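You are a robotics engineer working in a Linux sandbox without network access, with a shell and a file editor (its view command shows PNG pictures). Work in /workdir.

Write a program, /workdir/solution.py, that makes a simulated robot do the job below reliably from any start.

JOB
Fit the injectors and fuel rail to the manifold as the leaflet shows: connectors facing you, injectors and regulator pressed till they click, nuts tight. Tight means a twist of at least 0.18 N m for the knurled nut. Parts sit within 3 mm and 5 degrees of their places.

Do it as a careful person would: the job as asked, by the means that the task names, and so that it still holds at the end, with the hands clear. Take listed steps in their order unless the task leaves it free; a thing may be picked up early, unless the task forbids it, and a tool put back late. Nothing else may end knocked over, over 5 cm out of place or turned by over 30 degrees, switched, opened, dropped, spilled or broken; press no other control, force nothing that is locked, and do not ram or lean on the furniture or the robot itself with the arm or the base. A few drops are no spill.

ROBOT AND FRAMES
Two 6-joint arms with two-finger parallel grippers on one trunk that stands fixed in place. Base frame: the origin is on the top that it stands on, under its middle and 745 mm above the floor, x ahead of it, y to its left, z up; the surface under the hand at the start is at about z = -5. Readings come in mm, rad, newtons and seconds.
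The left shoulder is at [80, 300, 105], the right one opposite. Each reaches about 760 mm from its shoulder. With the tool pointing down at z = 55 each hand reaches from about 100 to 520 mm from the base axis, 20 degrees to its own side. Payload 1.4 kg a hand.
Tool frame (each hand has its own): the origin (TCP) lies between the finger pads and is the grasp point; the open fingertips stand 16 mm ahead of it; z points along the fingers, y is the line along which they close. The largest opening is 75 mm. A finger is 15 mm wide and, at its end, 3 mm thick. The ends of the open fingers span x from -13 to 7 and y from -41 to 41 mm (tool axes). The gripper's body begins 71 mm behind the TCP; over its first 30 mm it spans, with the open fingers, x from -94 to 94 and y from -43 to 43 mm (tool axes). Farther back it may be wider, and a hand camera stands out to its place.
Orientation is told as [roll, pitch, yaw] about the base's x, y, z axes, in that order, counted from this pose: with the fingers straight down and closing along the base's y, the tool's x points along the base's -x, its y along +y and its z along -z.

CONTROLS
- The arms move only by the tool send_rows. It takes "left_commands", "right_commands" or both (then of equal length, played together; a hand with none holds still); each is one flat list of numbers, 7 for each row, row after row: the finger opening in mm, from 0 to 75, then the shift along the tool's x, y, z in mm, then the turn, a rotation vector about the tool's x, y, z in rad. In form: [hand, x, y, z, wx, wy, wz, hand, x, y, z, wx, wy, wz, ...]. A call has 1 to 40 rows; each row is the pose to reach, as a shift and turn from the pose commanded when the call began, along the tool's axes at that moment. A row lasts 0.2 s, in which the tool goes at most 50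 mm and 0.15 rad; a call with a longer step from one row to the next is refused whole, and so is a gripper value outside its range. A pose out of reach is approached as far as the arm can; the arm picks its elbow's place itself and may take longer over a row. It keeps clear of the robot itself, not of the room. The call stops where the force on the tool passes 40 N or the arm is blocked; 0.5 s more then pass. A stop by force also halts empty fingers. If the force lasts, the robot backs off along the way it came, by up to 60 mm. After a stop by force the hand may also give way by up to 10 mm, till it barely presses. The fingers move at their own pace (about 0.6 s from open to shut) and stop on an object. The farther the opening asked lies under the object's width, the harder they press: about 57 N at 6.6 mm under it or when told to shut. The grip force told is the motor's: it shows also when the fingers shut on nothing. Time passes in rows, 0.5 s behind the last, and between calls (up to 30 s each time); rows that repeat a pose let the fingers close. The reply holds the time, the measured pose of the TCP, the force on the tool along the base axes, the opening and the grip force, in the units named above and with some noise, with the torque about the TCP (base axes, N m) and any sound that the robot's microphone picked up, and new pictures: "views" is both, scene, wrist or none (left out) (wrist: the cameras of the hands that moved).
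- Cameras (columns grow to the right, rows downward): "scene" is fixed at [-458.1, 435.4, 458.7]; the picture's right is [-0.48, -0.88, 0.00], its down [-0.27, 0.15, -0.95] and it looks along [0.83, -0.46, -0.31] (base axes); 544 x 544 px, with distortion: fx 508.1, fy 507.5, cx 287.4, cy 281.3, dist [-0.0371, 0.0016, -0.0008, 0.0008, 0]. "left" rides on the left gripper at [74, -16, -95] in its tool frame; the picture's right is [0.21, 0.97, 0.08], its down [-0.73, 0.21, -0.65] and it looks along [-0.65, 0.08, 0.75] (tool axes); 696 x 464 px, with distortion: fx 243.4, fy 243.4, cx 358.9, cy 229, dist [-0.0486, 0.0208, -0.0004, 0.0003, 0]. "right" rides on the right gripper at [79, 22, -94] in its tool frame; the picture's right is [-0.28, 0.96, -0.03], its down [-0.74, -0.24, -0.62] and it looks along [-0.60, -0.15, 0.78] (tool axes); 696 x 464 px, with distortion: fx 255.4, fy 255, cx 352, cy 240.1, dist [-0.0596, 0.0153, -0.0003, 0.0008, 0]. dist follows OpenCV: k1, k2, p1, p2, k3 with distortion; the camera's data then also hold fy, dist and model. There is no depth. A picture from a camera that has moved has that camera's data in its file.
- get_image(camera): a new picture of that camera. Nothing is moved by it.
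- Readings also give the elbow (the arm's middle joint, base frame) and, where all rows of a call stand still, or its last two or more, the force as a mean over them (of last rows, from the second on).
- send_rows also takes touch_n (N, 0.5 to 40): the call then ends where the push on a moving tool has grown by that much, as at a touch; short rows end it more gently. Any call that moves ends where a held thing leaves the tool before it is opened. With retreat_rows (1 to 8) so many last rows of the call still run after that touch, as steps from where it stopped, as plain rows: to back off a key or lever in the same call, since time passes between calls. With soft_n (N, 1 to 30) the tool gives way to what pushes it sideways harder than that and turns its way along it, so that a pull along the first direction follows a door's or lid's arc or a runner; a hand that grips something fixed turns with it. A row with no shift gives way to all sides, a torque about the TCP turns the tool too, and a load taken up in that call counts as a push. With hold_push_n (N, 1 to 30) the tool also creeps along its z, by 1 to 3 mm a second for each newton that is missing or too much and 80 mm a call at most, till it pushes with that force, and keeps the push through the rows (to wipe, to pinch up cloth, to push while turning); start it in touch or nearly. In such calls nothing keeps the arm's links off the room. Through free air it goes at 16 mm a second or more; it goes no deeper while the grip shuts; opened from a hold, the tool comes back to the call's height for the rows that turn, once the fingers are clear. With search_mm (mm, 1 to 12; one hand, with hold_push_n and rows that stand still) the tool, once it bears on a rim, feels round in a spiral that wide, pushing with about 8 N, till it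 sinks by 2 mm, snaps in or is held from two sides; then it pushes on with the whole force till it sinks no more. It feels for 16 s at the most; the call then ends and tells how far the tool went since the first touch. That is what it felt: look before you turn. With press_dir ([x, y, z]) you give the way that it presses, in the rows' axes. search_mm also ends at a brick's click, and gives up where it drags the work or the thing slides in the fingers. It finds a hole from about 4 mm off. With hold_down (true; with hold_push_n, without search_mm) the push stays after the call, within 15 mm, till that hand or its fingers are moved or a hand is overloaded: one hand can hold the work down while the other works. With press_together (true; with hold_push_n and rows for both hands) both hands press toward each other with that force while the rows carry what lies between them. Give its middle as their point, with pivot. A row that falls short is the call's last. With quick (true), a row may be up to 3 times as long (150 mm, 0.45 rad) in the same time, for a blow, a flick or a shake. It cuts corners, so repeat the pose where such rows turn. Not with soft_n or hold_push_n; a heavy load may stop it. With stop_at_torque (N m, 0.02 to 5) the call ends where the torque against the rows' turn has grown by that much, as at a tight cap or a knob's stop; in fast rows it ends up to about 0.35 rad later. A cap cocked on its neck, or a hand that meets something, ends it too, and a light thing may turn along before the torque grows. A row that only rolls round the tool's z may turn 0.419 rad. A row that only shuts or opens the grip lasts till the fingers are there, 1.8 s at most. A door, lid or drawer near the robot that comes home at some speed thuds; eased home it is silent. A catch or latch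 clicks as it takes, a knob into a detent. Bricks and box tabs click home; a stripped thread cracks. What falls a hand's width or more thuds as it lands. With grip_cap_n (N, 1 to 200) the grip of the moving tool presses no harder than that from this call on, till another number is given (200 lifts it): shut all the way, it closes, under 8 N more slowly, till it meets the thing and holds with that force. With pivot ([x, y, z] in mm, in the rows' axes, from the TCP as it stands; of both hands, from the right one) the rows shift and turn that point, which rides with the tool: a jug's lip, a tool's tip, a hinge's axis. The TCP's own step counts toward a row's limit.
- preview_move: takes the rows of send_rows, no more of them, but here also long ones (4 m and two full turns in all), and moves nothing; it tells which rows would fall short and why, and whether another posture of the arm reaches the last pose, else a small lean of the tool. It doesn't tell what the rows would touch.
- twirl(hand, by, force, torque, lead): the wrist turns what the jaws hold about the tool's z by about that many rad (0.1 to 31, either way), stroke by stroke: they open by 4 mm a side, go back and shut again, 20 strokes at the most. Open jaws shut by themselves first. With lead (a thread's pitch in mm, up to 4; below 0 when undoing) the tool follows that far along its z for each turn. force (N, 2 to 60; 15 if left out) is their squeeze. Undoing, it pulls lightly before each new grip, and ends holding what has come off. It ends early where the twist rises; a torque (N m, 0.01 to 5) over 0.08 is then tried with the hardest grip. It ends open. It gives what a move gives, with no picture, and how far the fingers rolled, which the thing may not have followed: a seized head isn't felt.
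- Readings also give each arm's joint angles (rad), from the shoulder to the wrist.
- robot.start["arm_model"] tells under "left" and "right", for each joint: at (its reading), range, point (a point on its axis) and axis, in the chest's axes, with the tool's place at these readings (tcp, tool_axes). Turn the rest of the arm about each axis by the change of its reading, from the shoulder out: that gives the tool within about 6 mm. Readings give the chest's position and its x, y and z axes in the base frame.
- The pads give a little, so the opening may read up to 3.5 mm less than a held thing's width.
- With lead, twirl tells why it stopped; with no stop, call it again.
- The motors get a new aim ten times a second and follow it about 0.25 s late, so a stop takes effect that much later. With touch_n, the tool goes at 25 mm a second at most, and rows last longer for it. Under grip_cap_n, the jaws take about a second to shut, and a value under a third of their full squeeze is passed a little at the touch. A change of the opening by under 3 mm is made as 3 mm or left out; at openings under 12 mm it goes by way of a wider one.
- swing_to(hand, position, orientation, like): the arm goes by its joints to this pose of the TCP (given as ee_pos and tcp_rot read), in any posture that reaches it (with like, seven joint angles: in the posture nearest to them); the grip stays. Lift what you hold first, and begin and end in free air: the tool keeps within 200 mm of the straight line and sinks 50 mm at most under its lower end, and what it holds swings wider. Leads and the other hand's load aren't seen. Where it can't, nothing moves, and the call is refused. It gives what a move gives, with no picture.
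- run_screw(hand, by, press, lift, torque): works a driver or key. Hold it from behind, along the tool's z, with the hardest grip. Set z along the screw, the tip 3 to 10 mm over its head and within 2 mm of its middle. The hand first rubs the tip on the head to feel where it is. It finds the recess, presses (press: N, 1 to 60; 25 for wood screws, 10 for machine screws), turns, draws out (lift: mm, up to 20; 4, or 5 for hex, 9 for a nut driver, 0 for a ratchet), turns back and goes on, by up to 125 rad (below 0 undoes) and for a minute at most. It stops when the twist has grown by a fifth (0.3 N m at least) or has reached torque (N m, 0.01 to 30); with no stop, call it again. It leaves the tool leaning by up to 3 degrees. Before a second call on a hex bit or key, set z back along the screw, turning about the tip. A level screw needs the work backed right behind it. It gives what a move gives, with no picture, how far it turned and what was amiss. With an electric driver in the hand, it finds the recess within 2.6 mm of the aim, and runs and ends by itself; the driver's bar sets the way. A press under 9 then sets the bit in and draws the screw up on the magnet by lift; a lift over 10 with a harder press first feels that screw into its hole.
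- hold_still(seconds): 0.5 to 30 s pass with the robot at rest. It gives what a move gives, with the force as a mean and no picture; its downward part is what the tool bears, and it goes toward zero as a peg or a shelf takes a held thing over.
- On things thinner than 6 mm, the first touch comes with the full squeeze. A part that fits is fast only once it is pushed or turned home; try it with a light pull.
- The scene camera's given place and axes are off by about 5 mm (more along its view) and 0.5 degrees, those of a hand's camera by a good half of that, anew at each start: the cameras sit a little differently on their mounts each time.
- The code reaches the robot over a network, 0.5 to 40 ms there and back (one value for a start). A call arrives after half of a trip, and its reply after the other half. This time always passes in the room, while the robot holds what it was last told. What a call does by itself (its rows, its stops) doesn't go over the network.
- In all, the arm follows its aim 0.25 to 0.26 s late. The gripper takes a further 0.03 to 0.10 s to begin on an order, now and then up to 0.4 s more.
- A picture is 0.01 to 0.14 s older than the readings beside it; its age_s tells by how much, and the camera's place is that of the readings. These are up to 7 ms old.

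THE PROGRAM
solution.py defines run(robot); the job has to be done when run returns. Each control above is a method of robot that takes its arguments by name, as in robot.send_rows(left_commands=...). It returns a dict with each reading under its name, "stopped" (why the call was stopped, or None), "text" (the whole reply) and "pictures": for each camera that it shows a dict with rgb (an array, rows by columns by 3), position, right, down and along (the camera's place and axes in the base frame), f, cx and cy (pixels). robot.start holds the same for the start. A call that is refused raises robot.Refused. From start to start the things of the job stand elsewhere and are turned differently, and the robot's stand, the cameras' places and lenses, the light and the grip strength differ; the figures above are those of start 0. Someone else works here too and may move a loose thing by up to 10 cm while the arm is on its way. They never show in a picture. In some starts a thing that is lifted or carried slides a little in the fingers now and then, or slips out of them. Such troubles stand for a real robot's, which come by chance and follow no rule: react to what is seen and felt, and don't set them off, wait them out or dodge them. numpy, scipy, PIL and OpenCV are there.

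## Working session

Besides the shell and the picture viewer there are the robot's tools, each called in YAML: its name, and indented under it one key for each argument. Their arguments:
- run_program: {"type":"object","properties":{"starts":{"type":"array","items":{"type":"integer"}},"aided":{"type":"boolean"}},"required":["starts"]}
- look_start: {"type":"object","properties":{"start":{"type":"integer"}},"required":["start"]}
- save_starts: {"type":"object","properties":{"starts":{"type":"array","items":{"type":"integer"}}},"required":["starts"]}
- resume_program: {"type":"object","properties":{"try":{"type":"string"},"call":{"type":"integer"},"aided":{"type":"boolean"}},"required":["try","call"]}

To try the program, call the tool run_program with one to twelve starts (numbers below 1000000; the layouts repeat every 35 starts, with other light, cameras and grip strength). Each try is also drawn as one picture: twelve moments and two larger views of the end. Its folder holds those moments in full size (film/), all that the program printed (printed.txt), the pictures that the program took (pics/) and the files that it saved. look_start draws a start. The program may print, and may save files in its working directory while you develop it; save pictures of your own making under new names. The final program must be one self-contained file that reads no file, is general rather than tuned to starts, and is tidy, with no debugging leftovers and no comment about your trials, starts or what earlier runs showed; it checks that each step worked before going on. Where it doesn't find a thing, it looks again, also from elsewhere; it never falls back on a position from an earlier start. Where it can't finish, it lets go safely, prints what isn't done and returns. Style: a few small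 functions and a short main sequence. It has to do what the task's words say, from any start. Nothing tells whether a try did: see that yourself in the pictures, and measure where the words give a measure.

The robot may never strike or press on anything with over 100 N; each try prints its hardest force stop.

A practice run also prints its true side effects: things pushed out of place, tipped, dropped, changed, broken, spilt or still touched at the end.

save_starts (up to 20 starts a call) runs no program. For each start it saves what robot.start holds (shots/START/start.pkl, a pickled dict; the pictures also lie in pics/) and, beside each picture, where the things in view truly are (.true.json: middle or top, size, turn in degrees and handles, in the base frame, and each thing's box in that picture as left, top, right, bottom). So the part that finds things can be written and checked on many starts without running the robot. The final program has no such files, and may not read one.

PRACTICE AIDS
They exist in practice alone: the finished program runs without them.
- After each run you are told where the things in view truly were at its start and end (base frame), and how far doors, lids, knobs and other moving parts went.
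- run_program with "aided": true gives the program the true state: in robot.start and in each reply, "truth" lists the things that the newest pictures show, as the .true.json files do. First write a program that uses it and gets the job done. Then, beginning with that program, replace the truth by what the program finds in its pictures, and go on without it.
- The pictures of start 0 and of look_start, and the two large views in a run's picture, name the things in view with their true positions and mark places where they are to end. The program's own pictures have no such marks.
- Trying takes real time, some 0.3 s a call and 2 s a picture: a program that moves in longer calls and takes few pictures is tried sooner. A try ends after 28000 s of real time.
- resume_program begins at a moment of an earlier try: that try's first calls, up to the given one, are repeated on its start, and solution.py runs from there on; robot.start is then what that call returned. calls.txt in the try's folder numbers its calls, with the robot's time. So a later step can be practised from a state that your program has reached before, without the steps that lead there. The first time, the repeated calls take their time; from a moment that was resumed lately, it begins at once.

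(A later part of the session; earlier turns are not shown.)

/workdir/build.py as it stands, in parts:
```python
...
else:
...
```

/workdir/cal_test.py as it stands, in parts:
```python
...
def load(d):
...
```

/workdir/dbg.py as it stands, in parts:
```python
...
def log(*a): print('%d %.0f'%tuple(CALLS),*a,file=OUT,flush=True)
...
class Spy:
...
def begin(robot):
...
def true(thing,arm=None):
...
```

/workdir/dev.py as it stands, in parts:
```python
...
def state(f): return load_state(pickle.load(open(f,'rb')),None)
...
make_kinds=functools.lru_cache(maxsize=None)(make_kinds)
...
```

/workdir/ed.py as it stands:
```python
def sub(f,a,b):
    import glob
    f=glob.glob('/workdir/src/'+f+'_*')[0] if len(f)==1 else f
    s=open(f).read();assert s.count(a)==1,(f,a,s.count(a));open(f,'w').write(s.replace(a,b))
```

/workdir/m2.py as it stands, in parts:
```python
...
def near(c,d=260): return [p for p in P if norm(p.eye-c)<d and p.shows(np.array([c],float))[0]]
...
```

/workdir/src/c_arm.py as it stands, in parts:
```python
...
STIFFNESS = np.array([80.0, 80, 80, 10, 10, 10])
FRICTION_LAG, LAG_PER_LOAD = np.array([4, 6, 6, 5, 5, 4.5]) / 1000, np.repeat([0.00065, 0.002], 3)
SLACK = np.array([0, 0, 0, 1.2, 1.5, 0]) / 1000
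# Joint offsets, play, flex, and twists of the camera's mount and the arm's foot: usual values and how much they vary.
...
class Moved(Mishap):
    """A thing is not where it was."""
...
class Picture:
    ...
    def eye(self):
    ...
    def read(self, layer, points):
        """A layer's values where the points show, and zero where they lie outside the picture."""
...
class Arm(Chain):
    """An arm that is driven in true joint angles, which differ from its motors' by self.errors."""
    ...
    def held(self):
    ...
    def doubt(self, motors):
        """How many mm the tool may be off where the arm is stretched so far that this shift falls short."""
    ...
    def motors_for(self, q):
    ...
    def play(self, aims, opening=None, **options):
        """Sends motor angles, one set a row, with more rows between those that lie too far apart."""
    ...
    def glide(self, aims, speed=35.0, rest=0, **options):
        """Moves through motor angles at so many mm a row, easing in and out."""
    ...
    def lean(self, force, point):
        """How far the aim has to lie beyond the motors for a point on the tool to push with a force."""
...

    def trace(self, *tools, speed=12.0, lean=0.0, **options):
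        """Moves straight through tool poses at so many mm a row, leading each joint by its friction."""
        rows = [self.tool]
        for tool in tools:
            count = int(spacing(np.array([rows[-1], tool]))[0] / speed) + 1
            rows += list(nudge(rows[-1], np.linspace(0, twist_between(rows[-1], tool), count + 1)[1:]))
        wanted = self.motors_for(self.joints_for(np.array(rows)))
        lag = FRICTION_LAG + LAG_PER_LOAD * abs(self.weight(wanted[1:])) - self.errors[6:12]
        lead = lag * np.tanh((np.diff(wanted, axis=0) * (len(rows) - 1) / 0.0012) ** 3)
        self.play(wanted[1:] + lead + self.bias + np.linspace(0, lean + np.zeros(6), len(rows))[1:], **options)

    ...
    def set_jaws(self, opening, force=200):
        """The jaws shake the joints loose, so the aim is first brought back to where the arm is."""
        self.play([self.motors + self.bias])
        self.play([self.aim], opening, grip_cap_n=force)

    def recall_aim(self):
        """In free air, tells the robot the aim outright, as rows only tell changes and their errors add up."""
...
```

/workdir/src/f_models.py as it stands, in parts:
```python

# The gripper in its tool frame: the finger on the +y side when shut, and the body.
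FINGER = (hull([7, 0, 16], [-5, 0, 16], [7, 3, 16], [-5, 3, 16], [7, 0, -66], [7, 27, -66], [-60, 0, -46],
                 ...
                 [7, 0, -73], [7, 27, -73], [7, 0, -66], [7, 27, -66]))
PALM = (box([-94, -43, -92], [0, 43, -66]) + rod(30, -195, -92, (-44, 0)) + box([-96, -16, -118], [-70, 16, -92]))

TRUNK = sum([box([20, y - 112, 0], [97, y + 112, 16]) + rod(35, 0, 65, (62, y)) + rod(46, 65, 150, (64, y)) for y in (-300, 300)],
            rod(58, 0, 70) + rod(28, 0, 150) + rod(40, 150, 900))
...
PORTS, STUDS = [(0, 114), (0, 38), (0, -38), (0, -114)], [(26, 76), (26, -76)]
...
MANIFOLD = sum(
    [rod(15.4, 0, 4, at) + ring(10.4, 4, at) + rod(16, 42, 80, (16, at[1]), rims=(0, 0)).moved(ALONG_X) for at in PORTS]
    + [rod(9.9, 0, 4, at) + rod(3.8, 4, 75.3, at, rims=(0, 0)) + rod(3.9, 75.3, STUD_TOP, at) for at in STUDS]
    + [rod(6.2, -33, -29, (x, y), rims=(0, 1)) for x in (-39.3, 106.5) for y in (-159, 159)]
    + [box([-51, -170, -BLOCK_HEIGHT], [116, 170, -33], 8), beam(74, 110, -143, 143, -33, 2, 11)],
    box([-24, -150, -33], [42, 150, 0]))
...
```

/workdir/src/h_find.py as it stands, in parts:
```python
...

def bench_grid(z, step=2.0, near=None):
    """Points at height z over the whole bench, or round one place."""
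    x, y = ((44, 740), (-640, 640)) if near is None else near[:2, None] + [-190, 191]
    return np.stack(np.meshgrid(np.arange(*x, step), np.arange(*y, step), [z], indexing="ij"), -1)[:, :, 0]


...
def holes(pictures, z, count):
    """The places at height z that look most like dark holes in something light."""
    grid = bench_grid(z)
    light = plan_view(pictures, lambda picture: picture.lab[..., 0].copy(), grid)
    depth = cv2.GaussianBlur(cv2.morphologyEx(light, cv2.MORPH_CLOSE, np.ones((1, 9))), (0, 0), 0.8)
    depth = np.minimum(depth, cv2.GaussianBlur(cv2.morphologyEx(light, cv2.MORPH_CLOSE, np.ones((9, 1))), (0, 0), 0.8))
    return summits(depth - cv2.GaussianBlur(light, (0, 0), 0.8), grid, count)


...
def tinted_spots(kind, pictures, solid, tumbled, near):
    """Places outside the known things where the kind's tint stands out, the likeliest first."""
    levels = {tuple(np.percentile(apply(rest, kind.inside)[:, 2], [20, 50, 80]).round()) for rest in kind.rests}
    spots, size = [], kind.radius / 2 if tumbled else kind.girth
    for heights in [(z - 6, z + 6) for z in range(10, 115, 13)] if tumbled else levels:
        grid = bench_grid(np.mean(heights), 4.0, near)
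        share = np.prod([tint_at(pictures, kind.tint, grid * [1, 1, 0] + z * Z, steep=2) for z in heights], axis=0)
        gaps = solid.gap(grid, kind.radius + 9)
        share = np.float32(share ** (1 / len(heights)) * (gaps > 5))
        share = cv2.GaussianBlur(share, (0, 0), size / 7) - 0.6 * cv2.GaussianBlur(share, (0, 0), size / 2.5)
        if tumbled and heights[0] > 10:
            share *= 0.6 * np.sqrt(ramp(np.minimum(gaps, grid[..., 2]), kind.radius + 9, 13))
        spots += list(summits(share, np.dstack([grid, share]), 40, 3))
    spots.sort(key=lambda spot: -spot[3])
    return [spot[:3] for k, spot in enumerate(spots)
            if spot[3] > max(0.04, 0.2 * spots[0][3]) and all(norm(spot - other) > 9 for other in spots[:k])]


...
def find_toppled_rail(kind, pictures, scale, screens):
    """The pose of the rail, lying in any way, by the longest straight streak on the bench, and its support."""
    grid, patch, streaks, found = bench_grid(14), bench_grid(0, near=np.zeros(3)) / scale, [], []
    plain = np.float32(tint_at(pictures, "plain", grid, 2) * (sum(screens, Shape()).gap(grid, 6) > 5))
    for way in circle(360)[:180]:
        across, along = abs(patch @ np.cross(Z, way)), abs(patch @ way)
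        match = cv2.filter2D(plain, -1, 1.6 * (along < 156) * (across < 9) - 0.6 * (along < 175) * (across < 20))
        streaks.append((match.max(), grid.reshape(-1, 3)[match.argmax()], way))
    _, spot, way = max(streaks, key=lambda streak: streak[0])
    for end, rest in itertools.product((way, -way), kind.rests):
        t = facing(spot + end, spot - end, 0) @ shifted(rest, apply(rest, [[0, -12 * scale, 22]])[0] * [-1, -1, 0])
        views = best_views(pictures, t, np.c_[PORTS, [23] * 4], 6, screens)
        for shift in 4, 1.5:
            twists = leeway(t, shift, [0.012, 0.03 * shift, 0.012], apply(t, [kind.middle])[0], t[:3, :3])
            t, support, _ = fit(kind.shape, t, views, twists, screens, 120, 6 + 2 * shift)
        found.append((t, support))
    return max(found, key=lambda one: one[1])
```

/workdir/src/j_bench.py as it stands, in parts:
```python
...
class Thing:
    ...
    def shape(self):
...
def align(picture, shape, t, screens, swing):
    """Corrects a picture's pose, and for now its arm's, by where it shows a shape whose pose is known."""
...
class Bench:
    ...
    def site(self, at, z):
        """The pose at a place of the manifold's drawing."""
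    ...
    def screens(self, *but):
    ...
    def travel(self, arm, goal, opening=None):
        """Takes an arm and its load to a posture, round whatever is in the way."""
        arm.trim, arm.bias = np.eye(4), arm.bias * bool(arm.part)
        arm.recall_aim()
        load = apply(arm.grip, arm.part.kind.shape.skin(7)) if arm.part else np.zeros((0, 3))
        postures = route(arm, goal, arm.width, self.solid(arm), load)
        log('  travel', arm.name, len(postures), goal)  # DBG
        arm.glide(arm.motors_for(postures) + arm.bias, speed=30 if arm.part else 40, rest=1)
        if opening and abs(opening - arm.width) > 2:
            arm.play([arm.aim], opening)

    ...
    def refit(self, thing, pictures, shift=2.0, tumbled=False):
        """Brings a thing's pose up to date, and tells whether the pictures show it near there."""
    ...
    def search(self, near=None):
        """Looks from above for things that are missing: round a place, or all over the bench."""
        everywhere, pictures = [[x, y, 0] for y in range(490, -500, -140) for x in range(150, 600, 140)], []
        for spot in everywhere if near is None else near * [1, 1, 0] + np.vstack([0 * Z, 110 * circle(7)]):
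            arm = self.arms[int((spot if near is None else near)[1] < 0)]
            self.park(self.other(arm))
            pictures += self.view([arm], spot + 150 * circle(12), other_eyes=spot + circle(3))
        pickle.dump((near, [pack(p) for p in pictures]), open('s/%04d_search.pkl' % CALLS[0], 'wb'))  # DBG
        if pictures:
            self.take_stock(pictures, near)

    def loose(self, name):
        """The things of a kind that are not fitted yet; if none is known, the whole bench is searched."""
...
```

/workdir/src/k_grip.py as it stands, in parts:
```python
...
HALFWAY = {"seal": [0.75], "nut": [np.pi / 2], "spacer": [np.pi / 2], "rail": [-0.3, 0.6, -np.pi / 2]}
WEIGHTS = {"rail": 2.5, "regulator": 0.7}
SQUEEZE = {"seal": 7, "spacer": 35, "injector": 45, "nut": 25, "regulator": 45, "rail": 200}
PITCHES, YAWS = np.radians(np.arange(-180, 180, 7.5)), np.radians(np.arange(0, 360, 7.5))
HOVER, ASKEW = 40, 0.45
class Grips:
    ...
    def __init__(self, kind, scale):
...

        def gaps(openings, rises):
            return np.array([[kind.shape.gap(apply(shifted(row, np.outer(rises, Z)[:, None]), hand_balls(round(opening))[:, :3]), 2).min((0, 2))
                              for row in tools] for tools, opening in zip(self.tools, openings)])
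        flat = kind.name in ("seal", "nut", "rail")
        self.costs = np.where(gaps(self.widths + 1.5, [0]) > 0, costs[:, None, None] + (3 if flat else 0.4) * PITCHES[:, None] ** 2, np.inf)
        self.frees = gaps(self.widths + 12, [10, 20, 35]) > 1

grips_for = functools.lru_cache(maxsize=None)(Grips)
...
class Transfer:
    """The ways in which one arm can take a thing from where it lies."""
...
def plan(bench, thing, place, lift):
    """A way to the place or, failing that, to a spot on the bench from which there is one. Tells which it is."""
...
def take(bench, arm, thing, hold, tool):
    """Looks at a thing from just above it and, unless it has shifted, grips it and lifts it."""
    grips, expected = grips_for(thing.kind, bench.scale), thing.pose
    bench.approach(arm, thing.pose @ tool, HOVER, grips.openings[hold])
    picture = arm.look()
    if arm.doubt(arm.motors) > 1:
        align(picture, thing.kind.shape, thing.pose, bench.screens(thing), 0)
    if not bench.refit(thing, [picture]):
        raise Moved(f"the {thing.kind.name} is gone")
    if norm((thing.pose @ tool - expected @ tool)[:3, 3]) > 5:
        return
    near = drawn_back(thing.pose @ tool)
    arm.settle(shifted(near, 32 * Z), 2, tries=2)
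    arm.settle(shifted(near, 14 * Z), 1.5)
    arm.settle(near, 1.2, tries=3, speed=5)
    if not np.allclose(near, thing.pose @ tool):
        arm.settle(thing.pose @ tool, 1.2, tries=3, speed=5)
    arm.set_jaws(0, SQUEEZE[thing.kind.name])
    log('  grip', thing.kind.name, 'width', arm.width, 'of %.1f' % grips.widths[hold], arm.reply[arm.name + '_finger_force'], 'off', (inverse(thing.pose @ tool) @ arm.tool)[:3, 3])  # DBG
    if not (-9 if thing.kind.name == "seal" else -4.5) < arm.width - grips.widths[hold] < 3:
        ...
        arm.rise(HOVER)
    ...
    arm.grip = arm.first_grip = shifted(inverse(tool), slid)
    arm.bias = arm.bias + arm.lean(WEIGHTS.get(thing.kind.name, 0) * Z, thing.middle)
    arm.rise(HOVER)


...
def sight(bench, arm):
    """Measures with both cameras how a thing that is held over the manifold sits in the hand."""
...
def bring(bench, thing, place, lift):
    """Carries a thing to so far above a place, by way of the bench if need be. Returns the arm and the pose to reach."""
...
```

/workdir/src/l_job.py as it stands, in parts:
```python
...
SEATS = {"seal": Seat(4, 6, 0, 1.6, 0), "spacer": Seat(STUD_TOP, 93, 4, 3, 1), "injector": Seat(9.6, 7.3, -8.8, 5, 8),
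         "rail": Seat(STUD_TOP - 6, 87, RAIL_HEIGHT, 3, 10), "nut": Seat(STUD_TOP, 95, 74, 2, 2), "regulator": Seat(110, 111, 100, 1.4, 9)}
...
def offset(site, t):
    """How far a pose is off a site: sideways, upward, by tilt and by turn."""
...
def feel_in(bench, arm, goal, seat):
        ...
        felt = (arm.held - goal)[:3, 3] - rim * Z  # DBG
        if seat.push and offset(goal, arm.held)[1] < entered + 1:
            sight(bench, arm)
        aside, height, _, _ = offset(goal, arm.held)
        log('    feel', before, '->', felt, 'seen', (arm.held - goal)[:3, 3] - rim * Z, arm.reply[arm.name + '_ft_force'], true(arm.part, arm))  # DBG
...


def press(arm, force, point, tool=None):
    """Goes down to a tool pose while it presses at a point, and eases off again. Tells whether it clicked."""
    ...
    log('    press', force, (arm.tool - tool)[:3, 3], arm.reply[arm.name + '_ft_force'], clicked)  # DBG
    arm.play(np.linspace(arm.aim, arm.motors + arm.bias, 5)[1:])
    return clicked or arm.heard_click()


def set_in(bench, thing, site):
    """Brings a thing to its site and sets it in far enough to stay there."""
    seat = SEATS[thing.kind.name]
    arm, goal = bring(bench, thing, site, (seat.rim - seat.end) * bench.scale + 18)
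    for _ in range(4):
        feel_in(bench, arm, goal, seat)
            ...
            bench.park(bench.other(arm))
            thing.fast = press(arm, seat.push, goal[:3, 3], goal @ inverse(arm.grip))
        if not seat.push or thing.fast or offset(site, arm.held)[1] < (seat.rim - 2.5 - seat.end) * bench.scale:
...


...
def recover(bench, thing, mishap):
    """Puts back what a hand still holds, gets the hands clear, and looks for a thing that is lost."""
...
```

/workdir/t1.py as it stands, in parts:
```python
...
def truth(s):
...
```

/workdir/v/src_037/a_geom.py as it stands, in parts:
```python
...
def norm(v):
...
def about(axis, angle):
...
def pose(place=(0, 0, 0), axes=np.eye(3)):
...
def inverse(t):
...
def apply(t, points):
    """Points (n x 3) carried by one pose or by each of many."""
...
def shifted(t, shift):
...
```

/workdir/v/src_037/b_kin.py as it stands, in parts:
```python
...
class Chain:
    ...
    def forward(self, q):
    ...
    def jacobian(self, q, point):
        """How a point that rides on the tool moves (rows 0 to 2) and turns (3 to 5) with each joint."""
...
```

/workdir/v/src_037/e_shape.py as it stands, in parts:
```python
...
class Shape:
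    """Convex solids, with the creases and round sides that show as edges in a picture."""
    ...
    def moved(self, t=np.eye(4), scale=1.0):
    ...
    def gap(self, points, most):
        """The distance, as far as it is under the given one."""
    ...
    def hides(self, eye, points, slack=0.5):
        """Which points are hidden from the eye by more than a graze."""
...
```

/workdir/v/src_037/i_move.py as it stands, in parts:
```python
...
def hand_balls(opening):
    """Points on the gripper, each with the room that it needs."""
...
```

View /workdir/v/a.png

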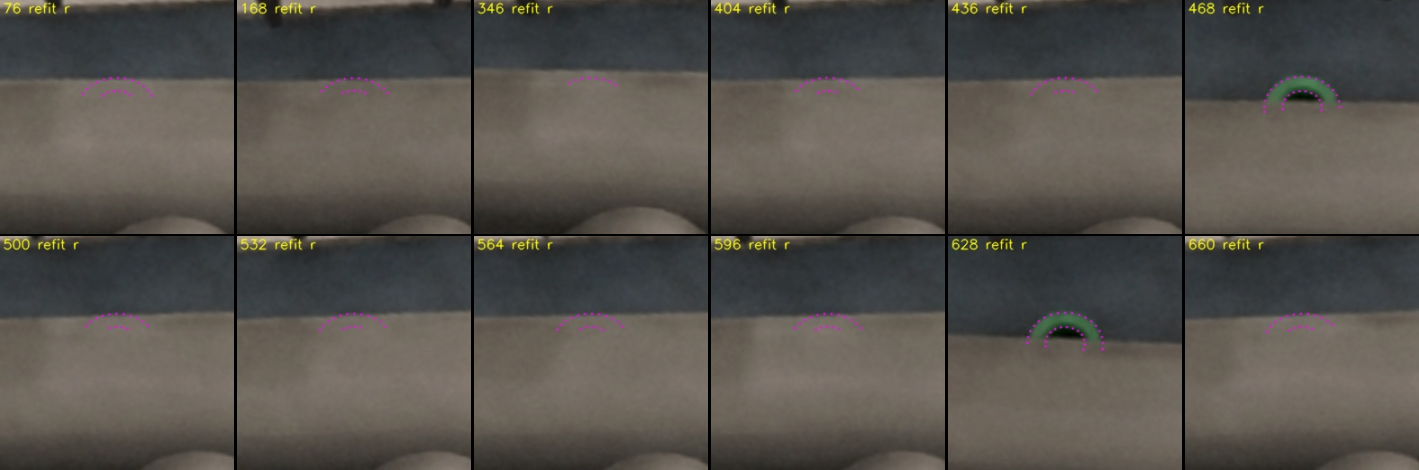

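```bash
cd /workdir && cat > j1.py <<'E'
import pickle,glob,numpy as np,sys
np.set_printoptions(suppress=True,linewidth=200,precision=1)
for f in sorted(glob.glob('runs/%s_*/truth.pkl'%sys.argv[1])):
    if 'ALLDONE' not in open(f[:-9]+'out.txt').read(): print(f,'FAILED');continue
    s,T=pickle.load(open(f,'rb'))
    g=lambda n:[t for t in T if n in t['name'] and 'stand' not in t['name']]
    r=g('fuel')[0];h=np.mean([t['centre'][2] for t in g('seal')]) if g('seal') else np.nan
    I=sorted(g('orange'),key=lambda t:-t['centre'][1])
    print(f[5:-10],'%.2f'%s,'yaw',[int((t['yaw']-r['yaw']+45)%90-45) for t in I],'tilt',max(t['tilt'] for t in I+g('nut')+g('pressure')+g('seal')+[r]),'z',*[np.array([(t['centre'][2]-h)/s for t in g(n)]) for n in('seal','orange','spacer','nut','fuel','pressure')])
E
python3 j1.py '03[678]'
```

```text
037_start11 1.04 yaw [-4, 0, 0, 1] tilt 1 z [0. 0. 0. 0.] [28.9 28.9 28.9 28.9] [31.7 31.7] [76.9 76.9] [82.7] [123.1]
runs/037_start14/truth.pkl FAILED
runs/037_start15/truth.pkl FAILED
runs/037_start16/truth.pkl FAILED
runs/037_start17/truth.pkl FAILED
037_start19 1.07 yaw [-1, 0, -1, 0] tilt 1 z [0. 0. 0. 0.] [28.9 28.9 28.9 28.9] [31.7 31.7] [77.3 77.3] [82.9] [122.9]
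runs/037_start20/truth.pkl FAILED
037_start21 0.93 yaw [1, 1, 0, 0] tilt 1 z [0. 0. 0. 0.] [29.1 29.1 29.1 29.1] [32.3 32.3] [77.5 77.5] [82.9] [123.8]
037_start22 1.02 yaw [0, 0, 0, 0] tilt 1 z [0. 0. 0. 0.] [29.4 29.4 29.4 29.4] [32.3 32.3] [77.4 77.4] [82.3] [123.4]
037_start3 0.96 yaw [1, 1, 0, 1] tilt 3 z [0. 0. 0. 0.] [29.1 29.1 29.1 29.1] [32.3 32.3] [78.1 78.1] [82.2] [123.9]
038_start1 1.04 yaw [0, 1, 1, 0] tilt 1 z [0. 0. 0. 0.] [28.8 28.8 28.8 28.8] [31.7 31.7] [76.7 76.7] [82.5] [122.8]
038_start10 1.07 yaw [1, 1, -1, 1] tilt 1 z [0. 0. 0. 0.] [28.9 28.9 28.9 28.9] [31.7 31.7] [77.3 77.3] [81.9] [122.9]
038_start14 0.96 yaw [0, 0, -1, 0] tilt 1 z [0. 0. 0. 0.] [29.1 29.1 29.1 29.1] [31.2 31.2] [76.9 76.9] [82.1] [122.6]
runs/038_start15/truth.pkl FAILED
runs/038_start16/truth.pkl FAILED
runs/038_start17/truth.pkl FAILED
038_start2 1.04 yaw [-1, -1, 0, 1] tilt 2 z [0. 0. 0. 0.] [29.9 28.9 28.9 28.9] [31.8 31.8] [78. 78.] [82.9] [123.3]
038_start23 1.03 yaw [1, 0, 0, 0] tilt 2 z [0. 0. 0. 0.] [29.2 29.2 29.2 29.2] [32.1 32.1] [77.9 77.9] [82.7] [123.6]
038_start24 0.98 yaw [2, 0, 0, 2] tilt 1 z [0. 0. 0. 0.] [29.6 29.6 29.6 29.6] [32.6 32.6] [77.5 77.5] [82.6] [123.4]
```

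```bash
cd /workdir && cat > q5.py <<'E'
from dev import *
import re
for name in ('rail','regulator','injector','spacer'):
  R=[]
  for f in sorted(glob.glob('runs/03[678]_*/out.txt')):
    for l in open(f):
        if '== state over '+name in l:
            S=pickle.load(open(f[:-7]+'s/%04d_state.pkl'%int(l.split()[0]),'rb'))
            for d in S['arms']:
                if d['part'] is not None:
                    a=Arm.__new__(Arm);a.__dict__.update(d)
                    m=apply(a.held,[dict(rail=[1,-12,21],regulator=[0,0,30],injector=[0,0,50],spacer=[0,0,33])[name]])[0]
                    j=a.lean(Z,m)*STIFFNESS**.5;y=(a.aim-a.motors)*STIFFNESS**.5;yb=a.bias*STIFFNESS**.5
                    R.append((S['scale'],j@y/(j@j),j@yb/(j@j),a.reply[a.name+'_ft_force'][2]))
  R=np.array(sorted(R));print(name,len(R),np.median(R,0),R.std(0));
  if name=='rail': print(R.T)
E
python3 q5.py
```

```text
rail 12 [ 1.03  5.78  3.9  -4.1 ] [0.04 1.39 0.69 1.17]
[[ 0.93  0.96  0.96  0.98  1.02  1.03  1.04  1.04  1.04  1.04  1.07  1.07]
 [ 2.36  4.28  6.98  6.27  7.21  5.53  6.48  5.06  7.66  5.19  6.03  5.06]
 [ 2.39  3.35  4.21  4.07  3.88  4.51  3.93  3.    4.88  3.7   4.71  3.43]
 [-4.   -3.6  -2.4  -5.5  -6.3  -3.2  -3.9  -5.1  -4.2  -6.1  -3.1  -4.4 ]]
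regulator 11 [ 1.03  2.19  1.14 -1.1 ] [0.05 0.61 0.15 0.49]
injector 61 [ 1.04  1.42  0.62 -0.7 ] [0.05 0.73 0.26 0.58]
spacer 30 [ 1.04  1.14  0.37 -0.8 ] [0.05 0.97 0.24 1.18]
```

```bash
cd /workdir && N=14 W=200 ./lg 037_start11 "inspect (injector|rail)"; A=0 N=400 W=200 ./lg 037_start11 "sight rail|feel|press|plan rail|plan nut" | sed -n '/plan rail/,/plan nut/p'
```

```text
428 658 inspect injector aside 0.4 height 5.8 tilt 1.2 yaw -70.1 False [([373 138 77] tilt 2 yaw -153 [31 123])]
452 694 inspect injector aside 0.3 height 0.1 tilt 0.5 yaw -0.7 True [([370 131 71] tilt 1 yaw -84 [25 117])]
524 802 inspect injector aside 0.1 height 6.2 tilt 1.4 yaw -112.1 False [([388 61 77] tilt 2 yaw 165 [31 123])]
548 844 inspect injector aside 0.3 height 0.1 tilt 0.7 yaw -0.5 True [([379 52 71] tilt 1 yaw -84 [25 117])]
600 917 inspect injector aside 0.5 height 6.3 tilt 1.3 yaw -135.1 False [([399 -20 77] tilt 1 yaw 142 [31 123])]
622 954 inspect injector aside 0.3 height 6.5 tilt 0.8 yaw -38.3 False [([389 -23 77] tilt 1 yaw -122 [31 124])]
647 998 inspect injector aside 0.5 height 0.3 tilt 0.6 yaw -0.4 True [([388 -27 71] tilt 1 yaw -84 [25 117])]
718 1109 inspect injector aside 0.3 height 5.4 tilt 0.8 yaw -0.9 False [([397 -106 76] tilt 1 yaw -84 [30 123])]
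743 1143 inspect injector aside 0.7 height 0.4 tilt 0.7 yaw -1 True [([397 -105 71] tilt 1 yaw -85 [25 117])]
810 1245 inspect rail aside 1.2 height 1 tilt 0.8 yaw 0.1 False [([405 11 127] tilt 2 yaw -84 [101 152])]
743 1143 plan rail [282.38 -15.18 21.24] relay 0.03 left hold 0 pitch 0 [213.1 -26.61 0. ]
764 1183 plan rail [221.03 -39.17 21.69] direct 2.31 right hold 0 pitch 22 [387.88 13.47 109.31]
788 1218 sight rail 0.40 1 [1.01 -0.1 0.87 0.06 -0.76 0.86]
794 1223 sight rail 0.41 1 [0.17 -0.12 -1.07 0.54 0.2 -0.02]
794 1223 feel [0.02 -0.09 -0.44] -> [-0.59 -1.26 -9.63] seen [-0.68 -1.54 -8.58] [2 0 -3.6] [([405 11 145] tilt 0 yaw -83 [120 170])]
797 1230 press 10 [-1.86 -1.84 -0.56] [-1.1 -0.8 6] False
810 1245 plan nut [210.51 397.51 8.66] direct 1.99 left hold 0 pitch -22 [406.22 94.93 120.06]
```

```bash
cd /workdir && rm -rf v/src_038 && cp -r src v/src_038 && cat > e.py <<'E'
from ed import sub
# wider search
sub('h','''def bench_grid(z, step=2.0, near=None):
    """Points at height z over the whole bench, or round one place."""
    x, y = ((44, 740), (-640, 640)) if near is None else near[:2, None] + [-190, 191]''','''def bench_grid(z, step=2.0, near=None, depth=(44, 740)):
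    """Points at height z over the bench's whole width, or round one place."""
    x, y = (depth, (-640, 640)) if near is None else near[:2, None] + [-190, 191]''')
sub('h','grid = bench_grid(np.mean(heights), 4.0, near)','grid = bench_grid(np.mean(heights), 4.0, near, (-52, 780))')
sub('h','grid, patch, streaks, found = bench_grid(14), ','grid, patch, streaks, found = bench_grid(14, depth=(-140, 780)), ')
sub('h','''    grid = bench_grid(z)
    light''','''    grid = bench_grid(z, depth=(0, 740))
    light''')
sub('j','for x in range(150, 600, 140)]','for x in range(90, 700, 140)]')
# load feed-forward
sub('c','''    def trace(self, *tools''','''    def aim_for(self, motors):
        """The aim that holds the motors at these angles against the held thing's weight and what else was learnt."""
        if not self.part:
            return motors + self.bias
        middle = (self.forward(motors) @ self.grip @ pose(self.part.kind.middle))[..., :3, 3]
        return motors + self.bias + WEIGHTS.get(self.part.kind.name, 0) * self.jacobian(motors, middle)[..., 2, :] / STIFFNESS / 1000

    def trace(self, *tools''')
sub('c','self.play(wanted[1:] + lead + self.bias + np','self.play(self.aim_for(wanted[1:]) + lead + np')
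sub('c','self.play([self.motors + self.bias])','self.play([self.aim_for(self.motors)])')
sub('c','SLACK = np','WEIGHTS = {"rail": 3.6, "regulator": 0.8, "injector": 0.3}\nSLACK = np')
sub('k','WEIGHTS = {"rail": 2.5, "regulator": 0.7}\n','')
sub('k','''    arm.bias = arm.bias + arm.lean(WEIGHTS.get(thing.kind.name, 0) * Z, thing.middle)
''','')
sub('j','arm.trim, arm.bias = np.eye(4), arm.bias * bool(arm.part)','arm.trim, arm.bias = np.eye(4), np.zeros(6)')
sub('j','arm.glide(arm.motors_for(postures) + arm.bias,','arm.glide(arm.aim_for(arm.motors_for(postures)),')
sub('l','np.linspace(arm.aim, arm.motors + arm.bias, 5)','np.linspace(arm.aim, arm.aim_for(arm.motors), 5)')
# camera against the thing
sub('k','''        def gaps(openings, rises):
            return np.array([[kind.shape.gap(apply(shifted(row, np.outer(rises, Z)[:, None]), hand_balls(round(opening))[:, :3]), 2).min((0, 2))
                              for row in tools] for tools, opening in zip(self.tools, openings)])
        flat = kind.name in ("seal", "nut", "rail")
        self.costs = np.where(gaps(self.widths + 1.5, [0]) > 0, costs[:, None, None] + (3 if flat else 0.4) * PITCHES[:, None] ** 2, np.inf)''','''        def gaps(openings, rises):
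            return np.array([[kind.shape.gap(apply(shifted(row, np.outer(rises, Z)[:, None]), hand_balls(round(opening))[:, :3]), 2).min((0, 2))
                              for row in tools] for tools, opening in zip(self.tools, openings)])
        clear = (gaps(self.widths + 1.5, [0]) > 0) & (kind.shape.gap(apply(self.tools, [CAMERA])[..., 0, :], 30) > 28)
        flat = kind.name in ("seal", "nut", "rail")
        self.costs = np.where(clear, costs[:, None, None] + (3 if flat else 0.4) * PITCHES[:, None] ** 2, np.inf)''')
sub('f','''# The gripper in its tool frame: the finger on the +y side when shut, and the body.''','''# The gripper in its tool frame: the finger on the +y side when shut, the body, and about where the camera is.''')
sub('f','''[-70, 16, -92]))
''','''[-70, 16, -92]))
CAMERA = [84, 0, -104]
''')
# hidden things
sub('k','''    """Looks at a thing from just above it and, unless it has shifted, grips it and lifts it."""''','''    """Looks at a thing from just above it and, unless it is seen to have shifted, grips it and lifts it."""''')
sub('k','''    if arm.doubt(arm.motors) > 1:
        align(picture, thing.kind.shape, thing.pose, bench.screens(thing), 0)
    if not bench.refit(thing, [picture]):
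        raise Moved(f"the {thing.kind.name} is gone")
    if norm((thing.pose @ tool - expected @ tool)[:3, 3]) > 5:''','''    in_view = sum(bench.screens(thing), Shape()).hides(picture.eye, apply(thing.pose, thing.kind.inside)).mean() < 0.4
    if in_view and arm.doubt(arm.motors) > 1:
        align(picture, thing.kind.shape, thing.pose, bench.screens(thing), 0)
    if not bench.refit(thing, [picture]) and in_view:
        raise Moved(f"the {thing.kind.name} is gone")
    if norm((thing.pose @ tool - expected @ tool)[:3, 3]) > 5 + thing.kind.radius / 40:''')
# leant rail
sub('l','''        if seat.push and offset(goal, arm.held)[1] < entered + 1:
            sight(bench, arm)
        aside, height, _, _ = offset(goal, arm.held)''','''        if seat.push and (arm.held - goal)[2, 3] < entered + 1:
            sight(bench, arm)
        aside, height, _, _ = offset(pose(goal[:3, 3]), arm.held)''')
sub('l','''def set_in(bench, thing, site):
    """Brings a thing to its site and sets it in far enough to stay there."""
    seat = SEATS[thing.kind.name]
    arm, goal = bring(bench, thing, site, (seat.rim - seat.end) * bench.scale + 18)
''','''def leant(bench, rail, site, lift):
    """The rail's site, leant about the lugs as far as a wrist needs it to hold the rail so high above there."""
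    lugs, angles = bench.scale * np.array([STUDS[0][0], 0, 8]), np.linspace(0, 0.12, 5)
    places = site @ pose(lugs, about(Y, -angles)) @ pose(-lugs)
    costs = [min(Transfer(bench, arm, rail, shifted(place, (lift - HOVER) * Z)).taking.min() for arm in bench.arms) for place in places]
    return places[np.argmin(costs + 18 * angles)]


def set_in(bench, thing, site):
    """Brings a thing to its site and sets it in far enough to stay there."""
    seat = SEATS[thing.kind.name]
    lift = (seat.rim - seat.end) * bench.scale + 18
    place = leant(bench, thing, site, lift) if thing.kind.name == "rail" else site
    arm, goal = bring(bench, thing, place, lift)
''')
sub('l','press(arm, seat.push, goal[:3, 3], goal @ inverse(arm.grip))','press(arm, seat.push, site[:3, 3], site @ inverse(place) @ goal @ inverse(arm.grip))')
E
PYTHONPATH=. python3 e.py && grep -n "bias" src/*.py | cut -c1-170
cat > k7.py <<'E'
from dev import *
F={}
for d in sorted(glob.glob('runs/03[2-9]_start*')):
    S=sorted(glob.glob(d+'/s/*_state.pkl'))
    if S: F[int(d.split('start')[1])]=S[0]
B={k:pickle.load(open(f,'rb')) for k,f in F.items()}
rng=np.random.default_rng(0);R=[]
for ka in list(B):
  b=state(F[ka]);b.things=[]
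  for km in [16,*rng.choice(list(B),1)]:
    b.scale=sc=[.95,1.075][rng.integers(2)];M=B[km]['manifold'].copy();M[2,3]=41.5*sc;b.manifold=M;b.kinds=make_kinds(sc);b.fixed=[MANIFOLD.moved(scale=sc).moved(M),Shape(B[km]['fixed'][0]),TRUNK]
    s=SEATS['rail'];site=b.site((0,0),s.end);th=Thing(b.kinds['rail'],site);o=[];lift=(s.rim-s.end)*sc+18
    place=leant(b,th,site,lift)
    for a in b.arms:
        T=Transfer.__new__(Transfer);T.arm,T.kind,T.grips=a,th.kind,grips_for(th.kind,sc);T.solid=sum(b.fixed,Shape())
        c=T.costs(shifted(place,3*Z),lift-3,np.isfinite(T.grips.costs)&T.grips.proper)+T.grips.costs;k=np.unravel_index(c.argmin(),c.shape)
        o.append((c.min(),k[0],np.degrees(PITCHES[k[1]])))
    R.append((*min(o),offset(site,place)[2],ka,km,sc))
R=np.array(sorted(R));print(R[R[:,5]==16][:,:4].T);print(R[R[:,5]!=16][:,:4].T)
E
python3 k7.py
```

```text
src/c_arm.py:117:        self.home, self.aim, self.bias = self.motors, self.motors, np.zeros(6)
src/c_arm.py:235:            return motors + self.bias
src/c_arm.py:237:        return motors + self.bias + WEIGHTS.get(self.part.kind.name, 0) * self.jacobian(motors, middle)[..., 2, :] / STIFFNESS / 1000
src/c_arm.py:252:        self.bias = np.clip(self.bias + rate * np.nan_to_num(self.joints_for(tool) - self.joints), -0.04, 0.04)
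src/c_arm.py:262:        log('    settle', self.name, _ + 1, miss, self.bias * 1000)  # DBG
src/j_bench.py:87:        arm.trim, arm.bias = np.eye(4), np.zeros(6)
src/k_grip.py:174:    arm.bias = np.zeros(6)
[[ 0.57  0.65  0.72  0.77  0.85  0.85  0.89  0.92  0.92  0.94  0.96  0.97  1.    1.    1.01  1.04  1.04  1.04  1.06  1.06  1.11  1.11  1.13  1.18  1.27  2.06]
 [ 0.    0.    0.    0.    0.    0.    0.    0.    0.    0.    0.    0.    0.    0.    0.    0.    0.    0.    0.    0.    0.    0.    0.    0.    0.    1.  ]
 [ 7.5   7.5   7.5   7.5   7.5   7.5   7.5   7.5   7.5   7.5   7.5   7.5   7.5   7.5   7.5   7.5  15.   15.    7.5   7.5   7.5   7.5  15.   22.5  15.    7.5 ]
 [ 0.    0.    0.    0.03  0.03  0.03  0.06  0.06  0.06  0.06  0.06  0.06  0.06  0.09  0.06  0.09  0.03  0.03  0.09  0.09  0.09  0.09  0.06  0.    0.09  0.12]]
[[  0.22   0.22   0.27   0.42   0.44   0.45   0.47   0.47   0.47   0.47   0.52   0.54   0.56   0.6    0.77   0.83   0.84   1.02   1.07   1.07   1.07   1.09   1.29   1.29]
 [  0.     0.     0.     0.     0.     0.     0.     0.     0.     0.     0.     0.     0.     0.     0.     0.     0.     0.     0.     0.     0.     0.     0.     0.  ]
 [-15.   -15.   -15.    15.    15.   -15.   -22.5   22.5  -22.5  -22.5   22.5   22.5   15.    15.    15.   -30.   -30.   -30.    22.5   22.5   22.5   22.5  -37.5  -37.5 ]
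 [  0.     0.     0.     0.     0.     0.     0.     0.     0.     0.     0.     0.     0.     0.     0.     0.     0.     0.     0.     0.     0.     0.     0.     0.  ]]
```

```bash
cd /workdir && ls st; cp runs/038_start17/s/0072_state.pkl st/17.pkl; cp $(ls runs/038_start16/s/*_state.pkl | head -1) st/16.pkl; cat > pr.py <<'E'
def run(robot):
    robot=Spy(robot);b=begin(robot)
    th=b.loose('rail')[0];seat=SEATS['rail'];site=b.site((0,0),seat.end);lift=(seat.rim-seat.end)*b.scale+18
    try:
        direct,arm,hold,tool,goal=plan(b,th,site,lift)
        take(b,arm,th,hold,tool)
        log('lifted',arm.held[:3,3],true(th,arm),arm.reply[arm.name+'_ft_force'],arm.reply[arm.name+'_torque']);robot.get_image(camera='scene')
        arm.recall_aim();q0=arm.joints
        for k in range(1,9):
            arm.glide(arm.aim_for(arm.motors_for(q0+k/3*np.array([[-.09,-.02,-.08,.07,-.15,-.24]]))),speed=10,rest=1)
            log('step',k,arm.joints,apply(arm.held,[[0,-165,23],[0,160,23]]).ravel(),true(th,arm),arm.reply[arm.name+'_ft_force'],arm.reply[arm.name+'_torque'])
            if k%2==0: robot.get_image(camera='scene')
    except Exception: log('FAILED',traceback.format_exc()[-500:]);robot.get_image(camera='scene')
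E
python3 build.py pr.py
```

```text
5.pkl
6.pkl
8.pkl
2012 lines
```

run_program:
  starts: [17]
  aided: true

```text
start 17: the program ran to its end; ended at 27 s after 18 calls; force stops 0; side effects: none; picture: runs/040_start17/film.png
truly, at the start (base frame, mm): injector seal middle [618.0, 219.0, 2.0], turned 141.0 degrees; injector seal middle [359.0, 122.0, 2.0], turned 149.0 degrees; injector seal middle [279.0, 265.0, 2.0], turned 103.0 degrees; injector seal middle [500.0, -109.0, 2.0], turned 77.0 degrees; fuel rail middle [132.0, -177.0, 20.0], turned 173.0 degrees; rail spacer middle [272.0, -386.0, 29.0], turned 16.0 degrees; rail spacer middle [363.0, -367.0, 29.0], turned 174.0 degrees; orange injector middle [385.0, 207.0, 6.0], turned -41.0 degrees; orange injector middle [549.0, 297.0, 6.0], turned -133.0 degrees; orange injector middle [273.0, 35.0, 6.0], turned 37.0 degrees; knurled nut middle [316.0, -438.0, 4.0], turned 15.0 degrees; pressure regulator middle [265.0, -101.0, 16.0], turned -73.0 degrees; injector stand middle [483.0, 176.0, 11.0], turned -139.0 degrees; leaflet middle [638.0, -150.0, 127.0], turned -97.0 degrees; leaflet middle [620.0, 575.0, 127.0], turned 166.0 degrees
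truly, at the end (base frame, mm): injector seal middle [618.0, 219.0, 2.0], turned 141.0 degrees; injector seal middle [359.0, 122.0, 2.0], turned 149.0 degrees; injector seal middle [279.0, 265.0, 2.0], turned 103.0 degrees; fuel rail middle [133.0, -175.0, 20.0], turned 175.0 degrees; rail spacer middle [272.0, -386.0, 29.0], turned 16.0 degrees; rail spacer middle [363.0, -367.0, 29.0], turned 174.0 degrees; orange injector middle [385.0, 207.0, 6.0], turned -41.0 degrees; orange injector middle [549.0, 297.0, 6.0], turned -133.0 degrees; orange injector middle [273.0, 35.0, 6.0], turned 37.0 degrees; knurled nut middle [115.0, -458.0, 4.0], turned 86.0 degrees; knurled nut middle [316.0, -438.0, 4.0], turned 15.0 degrees; pressure regulator middle [265.0, -101.0, 16.0], turned -73.0 degrees; regulator stand middle [175.0, -335.0, 7.0], turned -144.0 degrees; injector stand middle [483.0, 176.0, 11.0], turned -139.0 degrees
```

```bash
cd /workdir && N=30 W=250 ./lg 040_start17 "."
```

```text
6 8 plan rail [123.21 -166.32 20.59] direct 1.62 right hold 0 pitch -15 [364.56 -134.59 103.65]
7 16 travel right 1 [1.13 -0.48 2.38 1.17 1.81 1.24]
10 20 refit rail 0.47 1.11 [1.18 -0.18 -1. -0.27 -0.06 -0.22]
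11 21 settle right 1 [-1.52 -0.58 -0.14] [0. 0. 0. 0. 0. 0.]
12 22 settle right 1 [-1.07 0.25 0.69] [0. 0. 0. 0. 0. 0.]
14 24 settle right 2 [-0.45 -0.79 -0.78] [1. 2.01 -1.83 -1.86 3.71 1.51]
16 25 grip rail width 19.5 of 17.3 57.8 off [-0.15 -0.47 0.54]
17 27 !! send_rows stopped in row 5 (right hand): the held thing left the tool
17 27 FAILED s(6) len(rows))[1:] **options)
 ~~~~~~~~~^^^^^^^^^^^^^^^^^^^^^^^^^^^^^^^^^^^^^^^^^^^^^^^^^^^^^^^^^^^^^^^^^^^^^^^^^^^^^^^^^^^^^^^^^^^^^^^^
 File "solution.py" line 352 in play
 self.check()
 ~~~~~~~~~~^^
 File "solution.py" line 357 in check
 raise Mishap(f"the {self.name} arm stopped: {self.reply[stopped] or a row fell short}")
<run_path>.Mishap: the right arm stopped: stopped in row 5 (right hand): the held thing left the tool
```

```bash
cd /workdir && cat > pr.py <<'E'
def run(robot):
    robot=Spy(robot);b=begin(robot)
    th=b.loose('rail')[0];seat=SEATS['rail'];site=b.site((0,0),seat.end);lift=(seat.rim-seat.end)*b.scale+18
    rise=Arm.rise
    def slow(arm,h):
        if not arm.part: return rise(arm,h)
        for k in range(14):
            rise(arm,8)
            log('lifted',arm.held[:3,3],true(th,arm),arm.reply[arm.name+'_ft_force'],arm.reply[arm.name+'_torque'],arm.width)
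            if k%4==3: robot.get_image(camera='scene')
    Arm.rise=slow
    for n in range(2):
      try:
        direct,arm,hold,tool,goal=plan(b,th,site,lift)
        take(b,arm,th,hold,tool)
        break
      except Mishap as m:
        log('FAILED',m);robot.get_image(camera='scene');Arm.rise=rise;recover(b,th,m);Arm.rise=slow;th=b.loose('rail')[0]
E
python3 build.py pr.py
```

```text
2017 lines
```

run_program:
  starts: [17]
  aided: true

```text
start 17: the program ran to its end; ended at 37 s after 35 calls; force stops 0; side effects: inj rail is still touched; picture: runs/041_start17/film.png
truly, at the start (base frame, mm): injector seal middle [618.0, 219.0, 2.0], turned 141.0 degrees; injector seal middle [359.0, 122.0, 2.0], turned 149.0 degrees; injector seal middle [279.0, 265.0, 2.0], turned 103.0 degrees; injector seal middle [500.0, -109.0, 2.0], turned 77.0 degrees; fuel rail middle [132.0, -177.0, 20.0], turned 173.0 degrees; rail spacer middle [272.0, -386.0, 29.0], turned 16.0 degrees; rail spacer middle [363.0, -367.0, 29.0], turned 174.0 degrees; orange injector middle [385.0, 207.0, 6.0], turned -41.0 degrees; orange injector middle [549.0, 297.0, 6.0], turned -133.0 degrees; orange injector middle [273.0, 35.0, 6.0], turned 37.0 degrees; knurled nut middle [316.0, -438.0, 4.0], turned 15.0 degrees; pressure regulator middle [265.0, -101.0, 16.0], turned -73.0 degrees; injector stand middle [483.0, 176.0, 11.0], turned -139.0 degrees; leaflet middle [638.0, -150.0, 127.0], turned -97.0 degrees; leaflet middle [620.0, 575.0, 127.0], turned 166.0 degrees
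truly, at the end (base frame, mm): injector seal middle [618.0, 219.0, 2.0], turned 141.0 degrees; injector seal middle [359.0, 122.0, 2.0], turned 149.0 degrees; injector seal middle [279.0, 265.0, 2.0], turned 103.0 degrees; fuel rail middle [132.0, -179.0, 49.0], turned 172.0 degrees; rail spacer middle [272.0, -386.0, 29.0], turned 16.0 degrees; rail spacer middle [363.0, -367.0, 29.0], turned 174.0 degrees; orange injector middle [385.0, 207.0, 6.0], turned -41.0 degrees; orange injector middle [549.0, 297.0, 6.0], turned -133.0 degrees; orange injector middle [273.0, 35.0, 6.0], turned 37.0 degrees; knurled nut middle [115.0, -458.0, 4.0], turned 86.0 degrees; knurled nut middle [316.0, -438.0, 4.0], turned 15.0 degrees; pressure regulator middle [265.0, -101.0, 16.0], turned -73.0 degrees; regulator stand middle [175.0, -335.0, 7.0], turned -144.0 degrees; injector stand middle [483.0, 176.0, 11.0], turned -139.0 degrees
```

```bash
cd /workdir && N=40 W=200 ./lg 041_start17 "lifted|FAILED|!!|plan|grip"
```

```text
6 8 plan rail [123.21 -166.32 20.59] direct 1.62 right hold 0 pitch -15 [364.56 -134.59 103.65]
18 27 grip rail width 19.5 of 17.3 58.1 off [-0.61 0.14 -1.81]
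19 27 lifted [135.4 -166.45 7.26] [([131 -178 28] tilt 0 yaw 173 [5 51])] [0.4 -0.7 -3.7] [0 -0.04 -0.03] 19.5
20 28 lifted [136.52 -166.08 15.9 ] [([131 -177 36] tilt 0 yaw 173 [13 60])] [0 -0.1 -4] [0.02 -0.02 -0.01] 19.5
21 29 lifted [137.31 -166.69 24.02] [([132 -178 44] tilt 1 yaw 173 [20 69])] [-1.1 -0.3 -4.7] [0.03 -0.01 -0.03] 19.5
22 30 lifted [137.31 -167.13 28.09] [([132 -178 48] tilt 1 yaw 173 [23 73])] [-1.8 1 -11.6] [0.2 -0.34 -0.09] 19.5
24 30 lifted [137.26 -167.86 28.66] [([132 -179 49] tilt 1 yaw 172 [22 75])] [-1.5 0.5 -12.8] [0.28 -0.44 -0.06] 19.5
25 31 lifted [136.93 -167.99 28.78] [([132 -179 49] tilt 1 yaw 172 [22 75])] [-2 1.4 -11.6] [0.23 -0.37 -0.08] 19.5
26 32 lifted [136.87 -168.11 29.11] [([132 -179 49] tilt 2 yaw 172 [22 77])] [-1.4 0.8 -13.2] [0.26 -0.38 -0.07] 19.5
27 32 lifted [136.73 -168.15 28.95] [([132 -179 49] tilt 2 yaw 172 [22 77])] [-1.4 0.5 -11.3] [0.27 -0.37 -0.05] 19.5
29 33 lifted [136.55 -168.08 28.93] [([132 -179 49] tilt 2 yaw 172 [22 77])] [-1.8 0.6 -11.8] [0.21 -0.36 -0.1] 19.5
30 34 lifted [136.96 -168.16 29.09] [([132 -179 49] tilt 2 yaw 172 [22 77])] [-1.2 0 -13.2] [0.25 -0.36 -0.03] 19.5
31 35 lifted [136.38 -167.87 29.08] [([132 -179 49] tilt 2 yaw 172 [22 77])] [-0.7 -1.1 -12.6] [0.25 -0.37 -0.02] 19.5
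32 36 lifted [136.79 -167.84 29.17] [([132 -179 49] tilt 2 yaw 172 [22 77])] [-1.9 -0.1 -11.3] [0.22 -0.37 -0.04] 19.5
34 36 lifted [136.34 -167.64 29.15] [([132 -179 49] tilt 2 yaw 172 [22 77])] [-1.2 -0.3 -10.9] [0.21 -0.38 -0.01] 19.5
35 37 lifted [136.22 -167.41 29.15] [([132 -179 49] tilt 2 yaw 172 [21 77])] [-0.7 -0.1 -10.2] [0.19 -0.28 -0.05] 19.5
```

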